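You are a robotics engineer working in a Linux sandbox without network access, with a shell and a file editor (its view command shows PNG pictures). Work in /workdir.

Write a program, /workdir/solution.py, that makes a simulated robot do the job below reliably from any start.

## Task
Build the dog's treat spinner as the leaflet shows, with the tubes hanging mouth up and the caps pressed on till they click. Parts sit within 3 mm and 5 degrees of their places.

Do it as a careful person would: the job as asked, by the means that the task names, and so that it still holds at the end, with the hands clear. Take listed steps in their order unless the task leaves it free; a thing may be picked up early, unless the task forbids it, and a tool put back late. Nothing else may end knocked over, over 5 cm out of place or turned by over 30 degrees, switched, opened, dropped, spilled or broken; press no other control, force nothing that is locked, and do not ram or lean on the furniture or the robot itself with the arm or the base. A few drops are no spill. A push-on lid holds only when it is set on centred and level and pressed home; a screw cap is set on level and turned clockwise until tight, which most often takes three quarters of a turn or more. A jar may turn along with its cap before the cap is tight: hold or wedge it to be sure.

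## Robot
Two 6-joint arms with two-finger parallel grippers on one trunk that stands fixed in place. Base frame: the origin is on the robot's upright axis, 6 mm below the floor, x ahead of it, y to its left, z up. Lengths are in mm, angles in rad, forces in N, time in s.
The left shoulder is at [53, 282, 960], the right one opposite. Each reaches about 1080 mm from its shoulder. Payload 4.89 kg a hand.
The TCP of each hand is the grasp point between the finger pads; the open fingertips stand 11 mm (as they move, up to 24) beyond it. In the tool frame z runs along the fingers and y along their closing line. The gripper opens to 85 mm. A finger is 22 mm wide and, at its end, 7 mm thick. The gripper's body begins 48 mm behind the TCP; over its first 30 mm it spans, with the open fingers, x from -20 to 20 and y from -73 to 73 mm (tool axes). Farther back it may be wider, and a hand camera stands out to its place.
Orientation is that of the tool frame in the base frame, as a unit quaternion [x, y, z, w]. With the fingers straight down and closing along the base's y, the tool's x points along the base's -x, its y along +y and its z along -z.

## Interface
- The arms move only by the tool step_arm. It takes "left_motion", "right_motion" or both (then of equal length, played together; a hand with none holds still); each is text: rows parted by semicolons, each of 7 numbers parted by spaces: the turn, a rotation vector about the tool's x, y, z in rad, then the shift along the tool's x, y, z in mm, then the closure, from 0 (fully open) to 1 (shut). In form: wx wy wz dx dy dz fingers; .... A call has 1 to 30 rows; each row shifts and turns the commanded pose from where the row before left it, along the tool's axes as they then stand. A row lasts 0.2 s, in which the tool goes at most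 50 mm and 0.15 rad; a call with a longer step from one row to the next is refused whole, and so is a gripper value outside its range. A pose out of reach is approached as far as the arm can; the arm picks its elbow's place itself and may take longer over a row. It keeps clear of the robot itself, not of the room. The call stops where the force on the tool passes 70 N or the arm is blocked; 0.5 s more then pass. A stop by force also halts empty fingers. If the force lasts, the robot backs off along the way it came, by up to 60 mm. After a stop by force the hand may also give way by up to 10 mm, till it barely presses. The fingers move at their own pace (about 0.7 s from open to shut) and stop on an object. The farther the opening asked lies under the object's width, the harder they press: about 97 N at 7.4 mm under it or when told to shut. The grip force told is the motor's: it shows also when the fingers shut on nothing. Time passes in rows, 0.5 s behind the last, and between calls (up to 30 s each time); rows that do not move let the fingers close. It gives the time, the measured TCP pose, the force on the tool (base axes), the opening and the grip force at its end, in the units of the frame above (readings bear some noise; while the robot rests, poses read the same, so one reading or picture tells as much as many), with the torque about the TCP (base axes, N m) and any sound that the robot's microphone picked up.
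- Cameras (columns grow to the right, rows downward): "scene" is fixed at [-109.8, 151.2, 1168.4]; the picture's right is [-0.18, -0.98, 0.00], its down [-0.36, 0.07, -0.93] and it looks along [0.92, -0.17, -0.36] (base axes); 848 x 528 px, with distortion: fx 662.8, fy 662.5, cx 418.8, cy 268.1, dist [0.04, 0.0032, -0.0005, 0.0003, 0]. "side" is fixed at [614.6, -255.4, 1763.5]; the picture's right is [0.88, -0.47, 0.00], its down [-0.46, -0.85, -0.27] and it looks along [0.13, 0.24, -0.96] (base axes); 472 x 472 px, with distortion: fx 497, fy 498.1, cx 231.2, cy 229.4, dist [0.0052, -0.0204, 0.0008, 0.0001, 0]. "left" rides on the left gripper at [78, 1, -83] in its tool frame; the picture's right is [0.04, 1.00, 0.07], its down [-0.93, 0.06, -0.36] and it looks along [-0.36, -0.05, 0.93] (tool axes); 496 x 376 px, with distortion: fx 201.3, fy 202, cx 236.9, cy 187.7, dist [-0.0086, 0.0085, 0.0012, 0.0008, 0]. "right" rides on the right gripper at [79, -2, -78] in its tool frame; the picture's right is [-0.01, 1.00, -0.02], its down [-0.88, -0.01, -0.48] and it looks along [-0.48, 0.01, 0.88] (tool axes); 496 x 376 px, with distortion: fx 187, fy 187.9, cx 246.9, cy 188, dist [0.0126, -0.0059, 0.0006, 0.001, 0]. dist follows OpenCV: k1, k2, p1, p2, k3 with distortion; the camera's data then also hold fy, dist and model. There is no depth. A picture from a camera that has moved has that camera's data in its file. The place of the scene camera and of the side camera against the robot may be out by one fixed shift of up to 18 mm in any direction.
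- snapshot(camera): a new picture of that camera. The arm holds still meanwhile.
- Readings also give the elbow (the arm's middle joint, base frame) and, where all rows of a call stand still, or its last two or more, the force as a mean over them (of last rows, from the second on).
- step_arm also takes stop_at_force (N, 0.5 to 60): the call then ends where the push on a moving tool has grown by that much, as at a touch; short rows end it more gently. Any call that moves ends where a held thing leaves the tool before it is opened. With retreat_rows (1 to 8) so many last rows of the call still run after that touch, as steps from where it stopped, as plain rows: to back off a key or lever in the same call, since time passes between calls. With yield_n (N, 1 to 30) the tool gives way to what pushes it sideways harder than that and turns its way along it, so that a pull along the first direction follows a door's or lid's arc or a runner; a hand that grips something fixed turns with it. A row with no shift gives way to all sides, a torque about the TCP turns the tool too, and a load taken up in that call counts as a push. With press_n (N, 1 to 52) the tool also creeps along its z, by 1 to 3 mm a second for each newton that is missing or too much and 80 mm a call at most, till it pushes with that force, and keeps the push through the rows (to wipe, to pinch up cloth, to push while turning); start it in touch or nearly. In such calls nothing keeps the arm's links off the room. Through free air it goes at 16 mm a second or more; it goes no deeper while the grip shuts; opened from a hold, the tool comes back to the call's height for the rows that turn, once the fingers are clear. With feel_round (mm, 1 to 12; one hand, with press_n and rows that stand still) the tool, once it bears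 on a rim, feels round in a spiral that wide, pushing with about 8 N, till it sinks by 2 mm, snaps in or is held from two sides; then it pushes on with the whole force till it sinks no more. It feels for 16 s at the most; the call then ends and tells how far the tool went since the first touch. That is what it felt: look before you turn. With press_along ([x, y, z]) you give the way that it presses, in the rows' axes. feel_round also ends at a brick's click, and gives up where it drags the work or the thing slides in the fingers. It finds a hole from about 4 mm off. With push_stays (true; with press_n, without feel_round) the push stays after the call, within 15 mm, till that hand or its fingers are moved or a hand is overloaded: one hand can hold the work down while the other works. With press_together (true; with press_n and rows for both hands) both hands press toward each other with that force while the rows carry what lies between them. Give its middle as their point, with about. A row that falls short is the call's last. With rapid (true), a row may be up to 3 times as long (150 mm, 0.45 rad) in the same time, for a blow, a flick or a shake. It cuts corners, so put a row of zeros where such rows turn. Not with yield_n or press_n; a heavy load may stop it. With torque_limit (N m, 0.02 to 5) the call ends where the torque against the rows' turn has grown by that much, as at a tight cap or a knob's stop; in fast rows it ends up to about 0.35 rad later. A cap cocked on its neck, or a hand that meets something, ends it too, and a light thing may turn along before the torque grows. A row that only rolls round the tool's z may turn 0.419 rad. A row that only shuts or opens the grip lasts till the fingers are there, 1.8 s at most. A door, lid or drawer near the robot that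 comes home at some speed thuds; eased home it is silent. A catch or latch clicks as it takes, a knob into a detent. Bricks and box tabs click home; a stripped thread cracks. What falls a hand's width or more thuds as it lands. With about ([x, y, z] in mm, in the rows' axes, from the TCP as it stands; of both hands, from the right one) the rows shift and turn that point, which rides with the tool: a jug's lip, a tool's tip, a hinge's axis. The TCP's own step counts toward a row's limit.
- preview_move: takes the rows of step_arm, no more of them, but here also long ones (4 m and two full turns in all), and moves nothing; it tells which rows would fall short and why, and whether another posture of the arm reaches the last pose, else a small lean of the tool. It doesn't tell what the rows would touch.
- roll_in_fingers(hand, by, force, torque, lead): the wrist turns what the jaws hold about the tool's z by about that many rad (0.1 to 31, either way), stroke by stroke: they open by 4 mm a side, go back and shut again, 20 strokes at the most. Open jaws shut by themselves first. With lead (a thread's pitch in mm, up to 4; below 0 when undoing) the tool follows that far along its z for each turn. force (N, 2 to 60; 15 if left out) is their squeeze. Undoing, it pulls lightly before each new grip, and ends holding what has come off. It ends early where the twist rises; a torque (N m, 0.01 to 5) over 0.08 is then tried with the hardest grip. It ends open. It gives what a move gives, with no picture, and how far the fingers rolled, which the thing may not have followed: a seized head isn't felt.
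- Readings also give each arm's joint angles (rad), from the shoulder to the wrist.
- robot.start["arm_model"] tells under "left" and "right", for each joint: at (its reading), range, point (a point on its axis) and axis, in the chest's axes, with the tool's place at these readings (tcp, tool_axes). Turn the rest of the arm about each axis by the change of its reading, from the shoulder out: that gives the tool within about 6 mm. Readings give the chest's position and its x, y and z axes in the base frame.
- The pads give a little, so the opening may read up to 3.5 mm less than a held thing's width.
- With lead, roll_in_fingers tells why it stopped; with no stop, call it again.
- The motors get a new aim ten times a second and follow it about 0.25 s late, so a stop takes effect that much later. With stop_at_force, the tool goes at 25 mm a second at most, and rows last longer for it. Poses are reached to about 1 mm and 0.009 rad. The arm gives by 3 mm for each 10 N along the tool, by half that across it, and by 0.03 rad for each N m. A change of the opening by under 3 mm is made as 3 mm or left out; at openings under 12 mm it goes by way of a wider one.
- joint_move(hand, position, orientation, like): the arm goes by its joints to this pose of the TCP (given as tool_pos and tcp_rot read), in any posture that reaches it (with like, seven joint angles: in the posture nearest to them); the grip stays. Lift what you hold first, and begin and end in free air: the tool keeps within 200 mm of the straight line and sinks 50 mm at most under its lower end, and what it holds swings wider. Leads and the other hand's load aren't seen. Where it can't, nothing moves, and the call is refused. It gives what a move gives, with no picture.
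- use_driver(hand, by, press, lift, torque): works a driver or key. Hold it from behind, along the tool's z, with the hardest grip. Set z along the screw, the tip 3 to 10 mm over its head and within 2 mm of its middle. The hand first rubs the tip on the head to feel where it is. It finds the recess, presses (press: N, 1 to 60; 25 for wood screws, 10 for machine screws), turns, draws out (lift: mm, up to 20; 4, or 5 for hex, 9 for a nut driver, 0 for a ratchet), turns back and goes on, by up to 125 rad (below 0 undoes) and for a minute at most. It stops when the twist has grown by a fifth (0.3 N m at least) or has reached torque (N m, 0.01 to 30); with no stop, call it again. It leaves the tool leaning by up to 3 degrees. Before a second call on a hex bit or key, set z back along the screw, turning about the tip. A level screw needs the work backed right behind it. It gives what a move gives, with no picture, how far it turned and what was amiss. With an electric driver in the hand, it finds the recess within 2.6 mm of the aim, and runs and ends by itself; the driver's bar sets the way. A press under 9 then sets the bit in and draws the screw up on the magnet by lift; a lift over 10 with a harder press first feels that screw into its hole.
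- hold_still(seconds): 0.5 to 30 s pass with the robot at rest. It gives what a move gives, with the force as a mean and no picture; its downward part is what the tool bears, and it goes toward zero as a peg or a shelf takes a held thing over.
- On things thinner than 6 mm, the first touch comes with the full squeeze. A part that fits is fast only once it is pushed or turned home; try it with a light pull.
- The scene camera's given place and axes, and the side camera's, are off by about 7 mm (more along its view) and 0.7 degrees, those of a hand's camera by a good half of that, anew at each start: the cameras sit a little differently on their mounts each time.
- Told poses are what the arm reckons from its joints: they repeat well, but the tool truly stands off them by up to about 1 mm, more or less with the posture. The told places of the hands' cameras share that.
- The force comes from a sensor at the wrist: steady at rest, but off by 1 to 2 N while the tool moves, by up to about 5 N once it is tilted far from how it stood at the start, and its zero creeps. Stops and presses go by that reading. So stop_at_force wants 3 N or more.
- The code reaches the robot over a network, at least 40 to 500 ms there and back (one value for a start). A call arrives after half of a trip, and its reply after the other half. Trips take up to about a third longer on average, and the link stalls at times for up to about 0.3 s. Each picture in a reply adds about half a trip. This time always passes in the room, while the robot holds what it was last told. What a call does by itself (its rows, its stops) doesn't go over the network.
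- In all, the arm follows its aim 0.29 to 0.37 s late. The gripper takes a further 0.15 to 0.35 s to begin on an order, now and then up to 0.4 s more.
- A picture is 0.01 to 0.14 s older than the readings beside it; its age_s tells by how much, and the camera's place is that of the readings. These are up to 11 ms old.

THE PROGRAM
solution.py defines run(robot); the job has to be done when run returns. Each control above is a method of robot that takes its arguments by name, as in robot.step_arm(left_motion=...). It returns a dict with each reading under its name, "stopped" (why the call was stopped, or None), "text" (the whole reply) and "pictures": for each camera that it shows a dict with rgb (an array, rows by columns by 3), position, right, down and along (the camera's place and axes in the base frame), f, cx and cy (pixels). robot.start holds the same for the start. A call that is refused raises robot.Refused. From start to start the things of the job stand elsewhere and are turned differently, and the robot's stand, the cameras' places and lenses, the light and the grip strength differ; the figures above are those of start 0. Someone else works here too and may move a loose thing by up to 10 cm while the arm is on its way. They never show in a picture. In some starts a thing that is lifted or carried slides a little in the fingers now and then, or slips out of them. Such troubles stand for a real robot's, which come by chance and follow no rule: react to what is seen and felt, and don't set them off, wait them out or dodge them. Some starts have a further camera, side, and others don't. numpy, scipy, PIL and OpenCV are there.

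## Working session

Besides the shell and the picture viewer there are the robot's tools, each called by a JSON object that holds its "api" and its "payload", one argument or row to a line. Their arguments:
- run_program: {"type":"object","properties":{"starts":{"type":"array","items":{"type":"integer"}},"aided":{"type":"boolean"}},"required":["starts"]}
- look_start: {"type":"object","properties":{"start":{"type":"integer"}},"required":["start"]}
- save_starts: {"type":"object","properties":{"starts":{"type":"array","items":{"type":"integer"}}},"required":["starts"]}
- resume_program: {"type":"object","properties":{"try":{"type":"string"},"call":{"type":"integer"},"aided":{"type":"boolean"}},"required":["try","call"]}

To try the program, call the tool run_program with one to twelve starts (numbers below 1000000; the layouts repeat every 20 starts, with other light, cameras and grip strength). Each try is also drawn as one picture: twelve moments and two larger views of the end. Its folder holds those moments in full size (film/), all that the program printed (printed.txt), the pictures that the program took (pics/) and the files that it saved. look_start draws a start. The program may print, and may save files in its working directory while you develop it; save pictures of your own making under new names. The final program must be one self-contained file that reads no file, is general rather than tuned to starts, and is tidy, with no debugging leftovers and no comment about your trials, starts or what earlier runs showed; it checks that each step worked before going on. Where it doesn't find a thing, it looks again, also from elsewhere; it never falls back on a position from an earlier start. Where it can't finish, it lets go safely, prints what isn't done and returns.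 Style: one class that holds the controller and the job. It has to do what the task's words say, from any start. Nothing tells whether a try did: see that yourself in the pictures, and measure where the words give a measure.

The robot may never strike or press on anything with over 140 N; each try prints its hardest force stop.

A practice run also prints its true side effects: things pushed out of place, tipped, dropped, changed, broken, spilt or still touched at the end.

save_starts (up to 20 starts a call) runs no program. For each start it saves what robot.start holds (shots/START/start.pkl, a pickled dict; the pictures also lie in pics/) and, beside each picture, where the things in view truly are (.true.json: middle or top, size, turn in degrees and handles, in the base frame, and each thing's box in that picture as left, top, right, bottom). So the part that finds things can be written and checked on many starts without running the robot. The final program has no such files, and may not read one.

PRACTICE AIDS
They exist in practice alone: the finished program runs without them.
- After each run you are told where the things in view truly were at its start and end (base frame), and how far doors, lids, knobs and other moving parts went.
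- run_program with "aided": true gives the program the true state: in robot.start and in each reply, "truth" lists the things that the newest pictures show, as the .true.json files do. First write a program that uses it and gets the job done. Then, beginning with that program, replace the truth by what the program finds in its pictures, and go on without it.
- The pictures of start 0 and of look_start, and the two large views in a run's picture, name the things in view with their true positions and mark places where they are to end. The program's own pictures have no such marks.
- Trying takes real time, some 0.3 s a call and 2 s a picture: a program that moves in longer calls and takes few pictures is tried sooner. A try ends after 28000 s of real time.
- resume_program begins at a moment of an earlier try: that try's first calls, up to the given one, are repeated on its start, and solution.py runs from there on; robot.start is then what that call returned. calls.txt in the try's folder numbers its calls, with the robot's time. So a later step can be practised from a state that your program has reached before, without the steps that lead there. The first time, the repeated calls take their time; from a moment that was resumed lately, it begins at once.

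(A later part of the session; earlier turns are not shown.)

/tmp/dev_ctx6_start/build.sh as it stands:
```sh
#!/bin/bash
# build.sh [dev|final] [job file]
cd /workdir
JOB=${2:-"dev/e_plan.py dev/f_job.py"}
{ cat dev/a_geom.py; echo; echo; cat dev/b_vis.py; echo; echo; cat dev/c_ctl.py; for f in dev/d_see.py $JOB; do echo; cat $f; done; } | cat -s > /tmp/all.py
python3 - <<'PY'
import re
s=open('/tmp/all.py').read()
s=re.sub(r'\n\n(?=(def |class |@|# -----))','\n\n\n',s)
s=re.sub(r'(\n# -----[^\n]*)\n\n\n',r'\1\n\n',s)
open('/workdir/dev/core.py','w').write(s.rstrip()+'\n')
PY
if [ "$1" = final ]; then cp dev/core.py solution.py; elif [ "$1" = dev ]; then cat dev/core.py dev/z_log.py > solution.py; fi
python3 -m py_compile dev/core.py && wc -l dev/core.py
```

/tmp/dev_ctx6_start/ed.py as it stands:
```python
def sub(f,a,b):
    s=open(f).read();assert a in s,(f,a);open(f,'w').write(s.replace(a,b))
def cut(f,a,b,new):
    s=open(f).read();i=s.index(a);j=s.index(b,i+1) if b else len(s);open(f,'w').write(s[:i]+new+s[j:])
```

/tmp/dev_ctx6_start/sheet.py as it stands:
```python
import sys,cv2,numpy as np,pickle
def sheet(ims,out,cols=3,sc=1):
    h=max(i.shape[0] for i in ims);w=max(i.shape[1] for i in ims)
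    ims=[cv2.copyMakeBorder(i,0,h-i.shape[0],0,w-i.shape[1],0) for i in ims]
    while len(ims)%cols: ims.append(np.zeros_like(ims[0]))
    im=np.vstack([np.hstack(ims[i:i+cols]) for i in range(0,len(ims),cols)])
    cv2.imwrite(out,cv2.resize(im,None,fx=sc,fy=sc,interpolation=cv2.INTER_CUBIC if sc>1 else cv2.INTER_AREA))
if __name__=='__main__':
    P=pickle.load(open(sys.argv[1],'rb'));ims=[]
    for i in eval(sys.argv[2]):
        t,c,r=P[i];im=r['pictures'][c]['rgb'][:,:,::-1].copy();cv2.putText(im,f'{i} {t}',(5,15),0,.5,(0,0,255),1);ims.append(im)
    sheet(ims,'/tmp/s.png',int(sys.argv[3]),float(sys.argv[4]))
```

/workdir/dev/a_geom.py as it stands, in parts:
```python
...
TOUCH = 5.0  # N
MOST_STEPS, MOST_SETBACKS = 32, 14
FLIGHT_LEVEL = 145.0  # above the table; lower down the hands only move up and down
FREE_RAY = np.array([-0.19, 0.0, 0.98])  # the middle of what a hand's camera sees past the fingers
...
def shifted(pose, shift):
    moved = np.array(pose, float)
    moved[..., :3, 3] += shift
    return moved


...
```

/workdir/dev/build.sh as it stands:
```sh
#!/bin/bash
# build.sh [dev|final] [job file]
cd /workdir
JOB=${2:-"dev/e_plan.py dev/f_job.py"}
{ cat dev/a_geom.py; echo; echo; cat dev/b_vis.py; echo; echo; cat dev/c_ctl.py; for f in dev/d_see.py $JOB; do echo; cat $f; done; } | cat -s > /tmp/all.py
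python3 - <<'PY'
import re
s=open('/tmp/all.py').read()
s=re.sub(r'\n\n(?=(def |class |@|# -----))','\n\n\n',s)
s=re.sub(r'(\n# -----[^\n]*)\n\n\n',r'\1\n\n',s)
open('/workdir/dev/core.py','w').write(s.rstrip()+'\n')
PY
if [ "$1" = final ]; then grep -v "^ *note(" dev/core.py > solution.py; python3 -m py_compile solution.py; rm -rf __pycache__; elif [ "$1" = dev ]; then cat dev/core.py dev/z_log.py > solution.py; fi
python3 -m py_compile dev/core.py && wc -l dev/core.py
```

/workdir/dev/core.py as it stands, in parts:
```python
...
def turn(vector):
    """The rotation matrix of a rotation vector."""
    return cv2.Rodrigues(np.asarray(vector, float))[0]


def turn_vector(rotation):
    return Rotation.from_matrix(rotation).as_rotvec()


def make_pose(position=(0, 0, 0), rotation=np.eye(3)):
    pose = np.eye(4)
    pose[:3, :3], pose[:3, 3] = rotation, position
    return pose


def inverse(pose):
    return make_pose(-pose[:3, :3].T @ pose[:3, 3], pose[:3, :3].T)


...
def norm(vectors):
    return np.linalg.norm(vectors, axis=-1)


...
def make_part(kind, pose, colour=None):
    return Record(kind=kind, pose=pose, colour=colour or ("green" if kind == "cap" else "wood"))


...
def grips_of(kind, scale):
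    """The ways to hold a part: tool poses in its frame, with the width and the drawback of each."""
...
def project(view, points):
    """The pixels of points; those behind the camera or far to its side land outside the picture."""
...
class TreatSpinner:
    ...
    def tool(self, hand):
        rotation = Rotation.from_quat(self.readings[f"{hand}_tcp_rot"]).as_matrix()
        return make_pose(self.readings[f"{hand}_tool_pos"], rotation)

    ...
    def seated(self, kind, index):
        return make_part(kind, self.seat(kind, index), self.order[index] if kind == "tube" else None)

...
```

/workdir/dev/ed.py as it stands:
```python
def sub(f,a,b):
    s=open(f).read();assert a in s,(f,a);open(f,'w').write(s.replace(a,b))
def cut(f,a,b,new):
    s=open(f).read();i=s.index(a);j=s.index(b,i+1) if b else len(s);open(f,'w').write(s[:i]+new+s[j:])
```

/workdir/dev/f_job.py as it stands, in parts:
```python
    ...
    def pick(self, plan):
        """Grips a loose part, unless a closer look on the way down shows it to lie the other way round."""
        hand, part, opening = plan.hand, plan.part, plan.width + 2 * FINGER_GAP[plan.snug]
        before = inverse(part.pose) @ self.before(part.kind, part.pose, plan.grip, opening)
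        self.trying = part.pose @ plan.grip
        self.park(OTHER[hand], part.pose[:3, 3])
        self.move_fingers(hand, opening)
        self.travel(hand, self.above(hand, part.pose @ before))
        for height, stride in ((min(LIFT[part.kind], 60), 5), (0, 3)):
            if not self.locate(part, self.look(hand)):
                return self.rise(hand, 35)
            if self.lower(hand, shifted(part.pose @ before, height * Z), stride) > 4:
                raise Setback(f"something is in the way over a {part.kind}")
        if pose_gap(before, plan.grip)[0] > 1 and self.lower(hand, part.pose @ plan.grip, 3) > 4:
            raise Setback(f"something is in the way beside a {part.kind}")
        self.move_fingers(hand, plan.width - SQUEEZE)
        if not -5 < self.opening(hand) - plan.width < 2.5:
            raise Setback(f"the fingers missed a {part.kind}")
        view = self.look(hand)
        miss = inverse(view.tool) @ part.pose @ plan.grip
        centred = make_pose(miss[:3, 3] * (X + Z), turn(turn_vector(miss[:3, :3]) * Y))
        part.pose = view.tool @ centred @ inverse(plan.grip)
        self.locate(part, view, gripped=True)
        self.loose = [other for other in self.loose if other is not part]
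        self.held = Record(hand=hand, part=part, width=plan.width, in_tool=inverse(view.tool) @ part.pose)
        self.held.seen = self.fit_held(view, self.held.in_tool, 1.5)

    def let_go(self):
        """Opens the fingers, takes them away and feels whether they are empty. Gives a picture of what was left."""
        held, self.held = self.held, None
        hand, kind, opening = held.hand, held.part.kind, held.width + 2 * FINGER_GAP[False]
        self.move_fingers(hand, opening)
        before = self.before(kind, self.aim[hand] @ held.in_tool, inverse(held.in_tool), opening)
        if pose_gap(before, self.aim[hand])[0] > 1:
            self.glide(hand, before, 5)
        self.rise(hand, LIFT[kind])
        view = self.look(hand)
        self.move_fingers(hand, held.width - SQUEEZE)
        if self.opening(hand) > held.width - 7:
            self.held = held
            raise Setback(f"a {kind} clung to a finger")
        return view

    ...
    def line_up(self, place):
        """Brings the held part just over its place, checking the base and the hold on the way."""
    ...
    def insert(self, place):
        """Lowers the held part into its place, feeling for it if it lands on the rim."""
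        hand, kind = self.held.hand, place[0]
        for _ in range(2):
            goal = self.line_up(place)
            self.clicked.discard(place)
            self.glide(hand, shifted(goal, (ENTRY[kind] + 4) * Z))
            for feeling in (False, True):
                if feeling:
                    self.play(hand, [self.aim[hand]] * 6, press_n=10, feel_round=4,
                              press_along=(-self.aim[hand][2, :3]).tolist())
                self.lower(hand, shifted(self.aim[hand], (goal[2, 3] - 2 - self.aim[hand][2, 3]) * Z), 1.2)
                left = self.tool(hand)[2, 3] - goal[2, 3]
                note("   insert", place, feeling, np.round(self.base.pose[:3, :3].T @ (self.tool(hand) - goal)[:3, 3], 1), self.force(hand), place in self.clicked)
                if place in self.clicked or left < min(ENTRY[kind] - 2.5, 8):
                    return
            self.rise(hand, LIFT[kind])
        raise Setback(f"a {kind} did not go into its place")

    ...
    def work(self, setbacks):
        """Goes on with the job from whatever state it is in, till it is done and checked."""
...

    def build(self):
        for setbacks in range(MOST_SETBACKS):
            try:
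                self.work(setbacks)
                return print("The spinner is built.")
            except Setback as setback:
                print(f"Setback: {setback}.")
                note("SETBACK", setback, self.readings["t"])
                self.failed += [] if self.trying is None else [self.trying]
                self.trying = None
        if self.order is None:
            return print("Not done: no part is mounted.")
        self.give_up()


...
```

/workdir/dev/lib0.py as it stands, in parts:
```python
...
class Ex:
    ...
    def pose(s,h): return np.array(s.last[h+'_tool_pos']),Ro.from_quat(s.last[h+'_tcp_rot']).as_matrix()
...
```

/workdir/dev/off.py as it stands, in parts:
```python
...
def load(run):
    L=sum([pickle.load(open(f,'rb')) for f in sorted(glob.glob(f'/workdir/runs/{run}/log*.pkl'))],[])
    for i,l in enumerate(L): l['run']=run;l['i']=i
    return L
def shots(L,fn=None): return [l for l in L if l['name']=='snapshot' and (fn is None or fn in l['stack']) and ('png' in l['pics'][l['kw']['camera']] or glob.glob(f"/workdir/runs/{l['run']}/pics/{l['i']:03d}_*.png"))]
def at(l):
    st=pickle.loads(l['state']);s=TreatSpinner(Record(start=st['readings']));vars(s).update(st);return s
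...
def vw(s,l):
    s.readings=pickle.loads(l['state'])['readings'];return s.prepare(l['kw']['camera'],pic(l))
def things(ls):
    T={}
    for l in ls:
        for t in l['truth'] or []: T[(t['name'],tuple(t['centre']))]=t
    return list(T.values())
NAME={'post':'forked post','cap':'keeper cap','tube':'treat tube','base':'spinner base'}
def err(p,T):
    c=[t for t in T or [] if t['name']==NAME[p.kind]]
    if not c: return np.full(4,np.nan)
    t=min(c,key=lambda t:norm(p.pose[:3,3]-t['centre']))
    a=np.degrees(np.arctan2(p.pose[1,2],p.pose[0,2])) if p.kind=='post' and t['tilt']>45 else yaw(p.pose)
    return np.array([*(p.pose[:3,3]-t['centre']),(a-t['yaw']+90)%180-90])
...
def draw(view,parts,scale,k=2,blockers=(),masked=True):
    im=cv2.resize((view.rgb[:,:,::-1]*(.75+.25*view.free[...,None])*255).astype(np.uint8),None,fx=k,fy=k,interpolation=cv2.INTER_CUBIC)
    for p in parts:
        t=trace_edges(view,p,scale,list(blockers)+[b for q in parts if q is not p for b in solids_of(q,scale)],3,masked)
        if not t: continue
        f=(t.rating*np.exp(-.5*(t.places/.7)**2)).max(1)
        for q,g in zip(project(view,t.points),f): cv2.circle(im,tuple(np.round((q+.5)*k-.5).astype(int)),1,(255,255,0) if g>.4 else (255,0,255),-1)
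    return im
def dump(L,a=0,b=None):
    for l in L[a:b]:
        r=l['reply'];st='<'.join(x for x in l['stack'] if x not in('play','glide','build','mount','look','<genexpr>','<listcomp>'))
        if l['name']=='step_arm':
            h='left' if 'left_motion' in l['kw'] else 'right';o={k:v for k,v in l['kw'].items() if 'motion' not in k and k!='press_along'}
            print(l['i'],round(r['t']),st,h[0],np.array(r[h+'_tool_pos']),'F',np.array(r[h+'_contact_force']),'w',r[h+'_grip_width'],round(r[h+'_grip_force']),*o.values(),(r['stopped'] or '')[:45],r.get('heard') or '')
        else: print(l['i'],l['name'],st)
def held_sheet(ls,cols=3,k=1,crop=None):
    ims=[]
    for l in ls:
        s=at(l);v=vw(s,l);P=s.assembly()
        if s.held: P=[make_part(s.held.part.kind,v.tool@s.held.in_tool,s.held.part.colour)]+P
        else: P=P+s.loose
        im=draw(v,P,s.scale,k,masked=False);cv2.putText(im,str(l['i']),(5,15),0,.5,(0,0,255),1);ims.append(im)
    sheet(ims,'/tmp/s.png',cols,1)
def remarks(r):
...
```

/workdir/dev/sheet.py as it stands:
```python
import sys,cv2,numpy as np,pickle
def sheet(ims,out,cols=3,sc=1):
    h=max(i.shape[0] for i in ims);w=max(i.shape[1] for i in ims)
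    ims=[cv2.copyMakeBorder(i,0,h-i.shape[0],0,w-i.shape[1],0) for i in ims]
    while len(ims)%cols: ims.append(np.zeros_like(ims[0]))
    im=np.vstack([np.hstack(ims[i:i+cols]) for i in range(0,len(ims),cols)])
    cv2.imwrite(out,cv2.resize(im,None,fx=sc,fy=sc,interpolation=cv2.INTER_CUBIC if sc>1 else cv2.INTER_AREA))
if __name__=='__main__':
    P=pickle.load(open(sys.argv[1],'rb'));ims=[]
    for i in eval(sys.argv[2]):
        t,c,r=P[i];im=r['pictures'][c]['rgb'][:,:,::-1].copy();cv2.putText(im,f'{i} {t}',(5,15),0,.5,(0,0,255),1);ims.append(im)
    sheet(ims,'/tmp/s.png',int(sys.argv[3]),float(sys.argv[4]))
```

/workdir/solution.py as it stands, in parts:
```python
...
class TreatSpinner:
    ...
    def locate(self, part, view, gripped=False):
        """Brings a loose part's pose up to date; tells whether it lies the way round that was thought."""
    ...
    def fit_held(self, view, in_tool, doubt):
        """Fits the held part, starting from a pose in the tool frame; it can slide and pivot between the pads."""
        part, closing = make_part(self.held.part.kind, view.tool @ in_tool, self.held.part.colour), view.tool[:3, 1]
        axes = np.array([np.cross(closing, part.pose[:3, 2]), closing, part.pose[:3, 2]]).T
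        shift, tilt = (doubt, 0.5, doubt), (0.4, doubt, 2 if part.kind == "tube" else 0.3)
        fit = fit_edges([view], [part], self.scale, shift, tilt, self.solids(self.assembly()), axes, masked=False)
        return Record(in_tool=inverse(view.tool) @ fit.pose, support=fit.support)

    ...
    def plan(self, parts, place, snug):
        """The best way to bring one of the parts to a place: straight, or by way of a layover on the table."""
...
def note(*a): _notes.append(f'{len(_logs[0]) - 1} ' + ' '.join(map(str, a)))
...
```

```bash
cd /workdir/dev; export OMP_NUM_THREADS=1; ls -la ../runs/026_start123 | head -12; grep -E "locate.*cap|insert" ../runs/026_start123/notes.txt | cut -c1-100; cat > t23.py <<'E'
from off import *
L=load(sys.argv[1]);ims=[]
S=[l for l in shots(L,'pick')]
for l in S:
    s=at(l)
    if s.place[0]!='cap': continue
    v=vw(s,l);n=at(L[l['i']+1]);h=l['kw']['camera']
    p=make_part('cap',v.tool@n.held.in_tool) if n.held else min(n.loose,key=lambda p:norm((p.pose-s.trying)[:3,3]))
    print(l['i'],h,bool(n.held),'err',err(p,l['truth']),'dist',norm((p.pose-v.pose)[:3,3]).round())
    k=3;im=draw(v,[p],s.scale,k,masked=False);c=(project(v,p.pose[None,:3,3])[0]*k).astype(int)
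    im=cv2.copyMakeBorder(im,300,300,300,300,0)[c[1]+300-140:c[1]+300+140,c[0]+300-200:c[0]+300+200].copy();cv2.putText(im,str(l['i']),(5,15),0,.5,(0,0,255),1);ims.append(im)
print(s.scale,s.table,s.camera_fix,[t for t in things(L[:30]) if t['name']=='spinner base'][0])
sheet(ims[:9],'/tmp/s.png',3,1)
E
python3 t23.py 026_start123
```

```text
total 51104
drwxr-xr-x  4 agent agent     4096 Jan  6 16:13 .
drwxr-xr-x 75 agent agent     4096 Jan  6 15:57 ..
-rw-r--r--  1 agent agent    10138 Jan  1  1970 calls.txt
drwxr-xr-x  2 agent agent     4096 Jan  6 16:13 film
-rw-r--r--  1 agent agent  1721165 Jan  1  1970 film.png
-rw-r--r--  1 agent agent 28317212 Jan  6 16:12 log.pkl
-rw-r--r--  1 agent agent 22131353 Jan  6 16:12 log0250.pkl
-rw-r--r--  1 agent agent    10080 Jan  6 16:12 notes.txt
drwxr-xr-x  2 agent agent    12288 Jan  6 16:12 pics
-rw-r--r--  1 agent agent      169 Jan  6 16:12 printed.txt
-rw-r--r--  1 agent agent    98302 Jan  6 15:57 solution.py
60    insert ('post', 3) False [-0.1 -0.6 21.5] [ 2.8  1.6 -2.1] False
62    insert ('post', 3) True [-2.  -1.2  2.3] [ 3.   1.8 -2.1] False
83    insert ('post', 2) False [-0.5 -0.2 19.1] [ 2.2  2.3 -2.6] False
85    insert ('post', 2) True [-2.1 -1.   1.3] [ 2.7  1.3 -2. ] False
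153    insert ('post', 1) False [-0.1  0.  17.8] [ 1.8  1.7 -2.3] False
155    insert ('post', 1) True [-1.6 -0.4 -0.5] [1.1 1.5 2.5] False
193    insert ('post', 0) False [-0.5 -0.7 18.7] [ 2.1  1.3 -2.1] False
195    insert ('post', 0) True [-2.1 -0.7  0.4] [2.  2.1 1.4] False
271    insert ('tube', 0) False [-1.2  0.   1.3] [ 1.   1.2 -1.5] False
293    insert ('tube', 1) False [-0.9 -0.   0.8] [ 1.   1.6 -1. ] False
315    insert ('tube', 2) False [ 0.5 -0.1 -0.2] [ 0.3 -0.1  2. ] False
323    locate [ 0.  -0.2] 0.3 0.88 63 other 0.0 cap False
325    locate [-0.8 -0.1] 0.0 0.73 63 other 0.0 cap False
328    locate [-0.6 -0.8] 0.6 0.6 63 other 0.0 cap True
337    insert ('cap', 0) False [-0.1  0.4  8.1] [0.7 1.1 0.1] False
339    insert ('cap', 0) True [-0.5 -2.2  1.5] [1.5 1.  0.5] False
355    locate [-0.4 -0.7] 0.2 0.9 63 other 0.0 cap False
357    locate [0.7 0.5] 0.5 0.62 63 other 0.0 cap False
360    locate [ 0.3 -1.4] 0.5 0.45 63 other 0.0 cap True
370    insert ('cap', 1) False [-0.7  0.1  9.6] [ 2.3  0.5 -0.3] False
372    insert ('cap', 1) True [-3.3  2.2  1.9] [1.6 1.1 0.2] True
380    locate [-0.  -0.2] 0.1 0.86 63 other 0.0 cap False
382    locate [-0.1 -0.1] 0.1 0.88 63 other 0.0 cap False
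385    locate [ 1.1 -1.4] 0.8 0.82 63 other 0.0 cap True
394    insert ('cap', 2) False [-0.2  0.1  8. ] [-0.3 -0.9  0.2] False
396    insert ('cap', 2) True [-2.9  0.4  1.1] [-1.7 -1.5  0.1] False
436    locate [0.2 0.2] 0.9 0.86 63 other 0.0 cap False
438    locate [ 0.  -0.2] 0.0 0.9 63 other 0.0 cap False
441    locate [ 0.1 -0.4] 0.0 0.71 63 other 0.0 cap True
463    insert ('cap', 3) False [-0.7 -0.6  1.5] [-0.7 -0.5  0.1] False
323 left False err [ 0.54 -0.46  0.02 -0.41] dist 237.0
325 left False err [-0.21 -0.56  0.02 -0.45] dist 150.0
328 left True err [ 0.5  -0.22  0.03  0.21] dist 129.0
355 left False err [ 0.66 -1.    0.02  0.15] dist 226.0
357 left False err [ 1.32 -0.53  0.02 -0.37] dist 149.0
360 left True err [ 0.14 -1.89  0.02  0.12] dist 129.0
380 right False err [0.38 0.04 0.02 0.3 ] dist 217.0
382 right False err [ 0.31 -0.05  0.02  0.39] dist 151.0
385 right True err [ 2.08 -1.96  0.02 -0.21] dist 142.0
436 right False err [ 0.92 -0.37  0.02  0.19] dist 241.0
438 right False err [ 0.97 -0.6   0.02  0.17] dist 157.0
441 right True err [ 0.82 -0.33  0.02 -0.01] dist 137.0
0.9831428832297384 736.174328399613 {'left': array([-3.35,  6.35,  4.67,  0.  ,  0.  ,  0.  , -0.01, -0.55, -1.15, -0.  ]), 'right': array([ 0.05, -0.17, -2.64,  0.  ,  0.  ,  0.01,  0.  , -0.15, -0.62,  0.  ])} {'name': 'spinner base', 'centre': [921.0, 80.0, 752.0], 'size': [305.0, 128.0, 32.0], 'yaw': -97.0, 'tilt': 0, 'foot_top_z': [736.0, 768.0]}
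```

View /tmp/s.png

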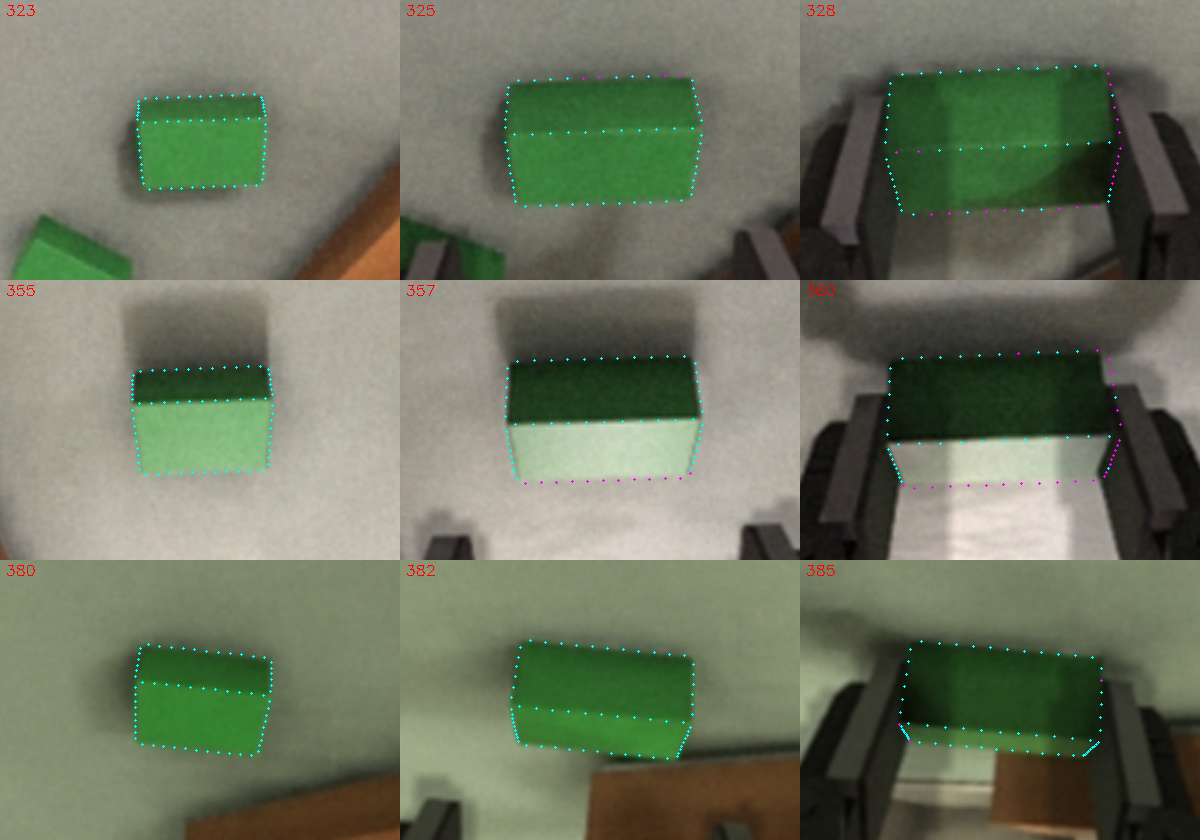

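```bash
cd /workdir/dev; export OMP_NUM_THREADS=1; cat > t24.py <<'E'
# error of the held part's pose at the last line-up picture, for variants of the gripped fit
from off import *
import os
core.note=lambda *a:None
def cases():
    out=[]
    for d in sorted(glob.glob('/workdir/runs/02[2-9]*/log.pkl')+glob.glob('/workdir/runs/03*/log.pkl')):
        L=load(d.split('/')[-2]);g=None
        for l in L[1:]:
            if l['name']=='snapshot' and l['stack'][1]=='pick' and L[l['i']-1]['stack'][1]=='move_fingers': g=l;hs=[]
            if l['name']=='snapshot' and l['stack'][1]=='line_up' and g:
                hs.append(l)
                if L[l['i']+1]['stack'][2]=='insert':
                    out.append((L[g['i']-3],g,L[g['i']+1],hs,L[l['i']+1],any('feel_round' in m['kw'] for m in L[l['i']:l['i']+5])));g=None
    return out
if not os.path.exists('/tmp/c24.pkl'): pickle.dump(cases(),open('/tmp/c24.pkl','wb'))
C=pickle.load(open('/tmp/c24.pkl','rb'))
if __name__=='__main__':
  R=[]
  for pre,g,g1,hs,n,felt in C:
    s=at(g);v=vw(s,g);s1=at(g1);sn=at(n);kind=s.place[0]
    if not s1.held or norm((s1.held.in_tool-sn.held.in_tool)[:3,3])>.01: continue
    part=min([p for p in s.loose if p.kind==kind],key=lambda p:norm((p.pose-v.tool@s1.held.in_tool)[:3,3]))
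    G=grips_of(kind,s.scale).poses;grip=G[np.argmin(np.abs((part.pose@G-v.tool)*(30,30,30,1)).sum((1,2)))]
    miss=inverse(v.tool)@part.pose@grip;cen=make_pose(miss[:3,3]*(X+Z),turn(turn_vector(miss[:3,:3])*Y))@inverse(grip)
    sl=at(hs[-1]);vl=vw(sl,hs[-1]);B=sn.base.pose[:3,:3]
    e=[B.T@err(make_part(kind,vl.tool@t),hs[-1]['truth'])[:3] for t in (s1.held.in_tool,cen)]
    eb=B.T@err(sn.seated('post',s.place[1]) if kind!='post' else sn.base,hs[-1]['truth'])[:3]
    R.append((kind,felt,*e,eb,g['run'],g['i']))
  for k in('post','tube','cap'):
    r=[x for x in R if x[0]==k and np.isfinite(x[2]+x[4]).all()];a,c,b=(np.array([x[i] for x in r]) for i in(2,3,4));rms=lambda x:np.sqrt((x**2).mean(0)).round(2)
    print(k,len(r),'felt',sum(x[1] for x in r),'fit',rms(a),'centred',rms(c),'seat',rms(b),'| rel fit',rms(a-b),'centred',rms(c-b),'mean',rms((a+c)/2-b),'max',np.abs(a-b).max(0),np.abs(c-b).max(0))
  for x in R:
    if x[0]=='cap' and x[1]: print(x[5:],'fit',x[2],'cen',x[3],'seat',x[4])
E
python3 t24.py
```

```text
post 58 felt 8 fit [0.74 0.39 0.63] centred [0.74 0.56 0.55] seat [0.94 0.49 0.52] | rel fit [0.64 0.47 0.56] centred [0.64 0.61 0.62] mean [0.64 0.48 0.56] max [1.52 1.85 1.67] [1.52 1.45 1.27]
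tube 58 felt 0 fit [1.11 0.38 0.83] centred [0.87 0.45 0.83] seat [0.75 0.45 0.87] | rel fit [0.82 0.51 0.49] centred [0.69 0.58 0.49] mean [0.71 0.5  0.49] max [2.41 1.19 1.13] [1.76 1.39 1.13]
cap 75 felt 11 fit [0.86 0.48 0.75] centred [0.67 0.5  0.75] seat [0.9  0.57 0.88] | rel fit [0.99 0.54 0.58] centred [0.85 0.6  0.58] mean [0.88 0.53 0.58] max [3.43 1.36 1.93] [2.06 1.45 1.93]
('022_start25', 325) fit [-0.47 -0.18  0.09] cen [-0.27 -0.34  0.1 ] seat [ 0.98 -0.92 -0.07]
('022_start61', 261) fit [ 1.12 -0.26 -0.79] cen [ 0.25  0.33 -0.79] seat [-1.37 -0.2  -1.32]
('024_start101', 308) fit [ 0.45 -0.5   0.06] cen [ 0.5  -0.11  0.06] seat [-1.01  0.48 -0.79]
('024_start111', 262) fit [-0.49  0.18 -0.74] cen [-0.48 -0.23 -0.74] seat [ 1.3   0.14 -0.89]
('024_start114', 329) fit [ 0.99 -0.44  1.04] cen [0.18 0.03 1.04] seat [ 0.05 -0.3  -0.89]
('024_start114', 375) fit [0.37 0.11 0.23] cen [-0.71 -0.29  0.22] seat [-0.62 -0.31 -0.89]
('024_start115', 297) fit [ 0.62 -0.6  -0.33] cen [-0.23  0.39 -0.34] seat [-1.13  0.67  0.02]
('026_start108', 343) fit [-0.36 -0.4  -0.96] cen [ 0.3  -0.09 -0.96] seat [ 0.71  0.06 -1.04]
('026_start123', 328) fit [-0.28  0.4  -0.02] cen [-0.74  1.32 -0.03] seat [0.64 0.61 0.03]
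('026_start123', 360) fit [-2.18  0.86  1.81] cen [-0.81  1.39  1.8 ] seat [ 1.25 -0.06  0.03]
('026_start123', 385) fit [-2.47  0.28 -0.53] cen [-0.76 -0.21 -0.53] seat [0.1  0.04 0.03]
```

```bash
cd /workdir/dev; python3 - <<'E'
from ed import *
cut('f_job.py','        centred = make_pose(miss','    def let_go(','''        centred = make_pose(miss[:3, 3] * (X + Z), turn(turn_vector(miss[:3, :3]) * Y)) @ inverse(plan.grip)
        part.pose = view.tool @ centred
        self.locate(part, view, gripped=True)
        self.loose = [other for other in self.loose if other is not part]
        self.held = Record(hand=hand, part=part, width=plan.width, in_tool=centred)
        self.held.seen = self.fit_held(view, centred, 1.5)

''')
sub('f_job.py','''        """Lowers the held part into its place, feeling for it if it lands on the rim."""
        hand, kind = self.held.hand, place[0]
        for _ in range(2):
            goal = self.line_up(place)
''','''        """Lowers the held part into its place. If it lands on the rim, feels round and tries a little aside."""
        hand, kind = self.held.hand, place[0]
        for aside in (0 * X, -X, X, -Y, Y):
            goal = shifted(self.line_up(place), self.base.pose[:3, :3] @ (2 * aside))
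''')
sub('a_geom.py','MOST_STEPS, MOST_SETBACKS = 32, 14\n','MOST_STEPS = 40  # in one go\nMOST_SETBACKS = 10  # at any one place of the spinner\n')
cut('f_job.py','    def build(self):','                self.failed +=','''    def build(self):
        """Does the job, taking it up again after each setback."""
        setbacks = []
        while setbacks.count(self.place) < MOST_SETBACKS:
            try:
                self.work(len(setbacks))
                return print("The spinner is built.")
            except Setback as setback:
                print(f"Setback: {setback}.")
                note("SETBACK", setback, self.readings["t"])
                setbacks.append(self.place)
''')
E
./build.sh final; cd ..; awk 'length>120' solution.py; python3 - <<'E'
import ast,re,builtins
src=open('/workdir/solution.py').read();t=ast.parse(src)
names=[n.name for n in ast.walk(t) if isinstance(n,(ast.FunctionDef,ast.ClassDef))]+[x.id for n in t.body if isinstance(n,ast.Assign) for x in ast.walk(n.targets[0]) if isinstance(x,ast.Name)]+[a.asname or a.name for n in t.body if isinstance(n,(ast.Import,ast.ImportFrom)) for a in n.names]
print('unused',[n for n in names if len(re.findall(r'\b'+n+r'\b',src))<2])
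for f in ast.walk(t):
    if isinstance(f,ast.FunctionDef):
        st={x.id for x in ast.walk(f) if isinstance(x,ast.Name) and isinstance(x.ctx,ast.Store)}|{a.arg for a in ast.walk(f) if isinstance(a,ast.arg)}
        ld={x.id for x in ast.walk(f) if isinstance(x,ast.Name) and isinstance(x.ctx,ast.Load)}
        if st-ld-{'_','self'}: print(f.name,'unused',st-ld-{'_','self'})
        if ld-st-set(names)-set(dir(builtins)): print(f.name,'free',ld-st-set(names)-set(dir(builtins)))
print([a for a in set(re.findall(r'self\.(\w+)',src)) if len(re.findall(r'(self\.|def )'+a+r'\b',src))<2])
E
grep -n "print(\|truth\|open(" solution.py
```

```text
1745 dev/core.py
unused ['run', '__init__']
play free {'refusal'}
build free {'setback'}
fitted free {'view', 'part', 'gripped', 'self'}
fitted free {'blockers', 'kind', 'views', 'self', 'colour'}
choose free {'snug', 'part', 'best', 'self'}
[]
1713:        print("Not done:", ", ".join(f"{kind} {index + 1}" for kind, index in self.undone()) or "the last check")
1721:                return print("The spinner is built.")
1723:                print(f"Setback: {setback}.")
1728:            return print("Not done: no part is mounted.")
```

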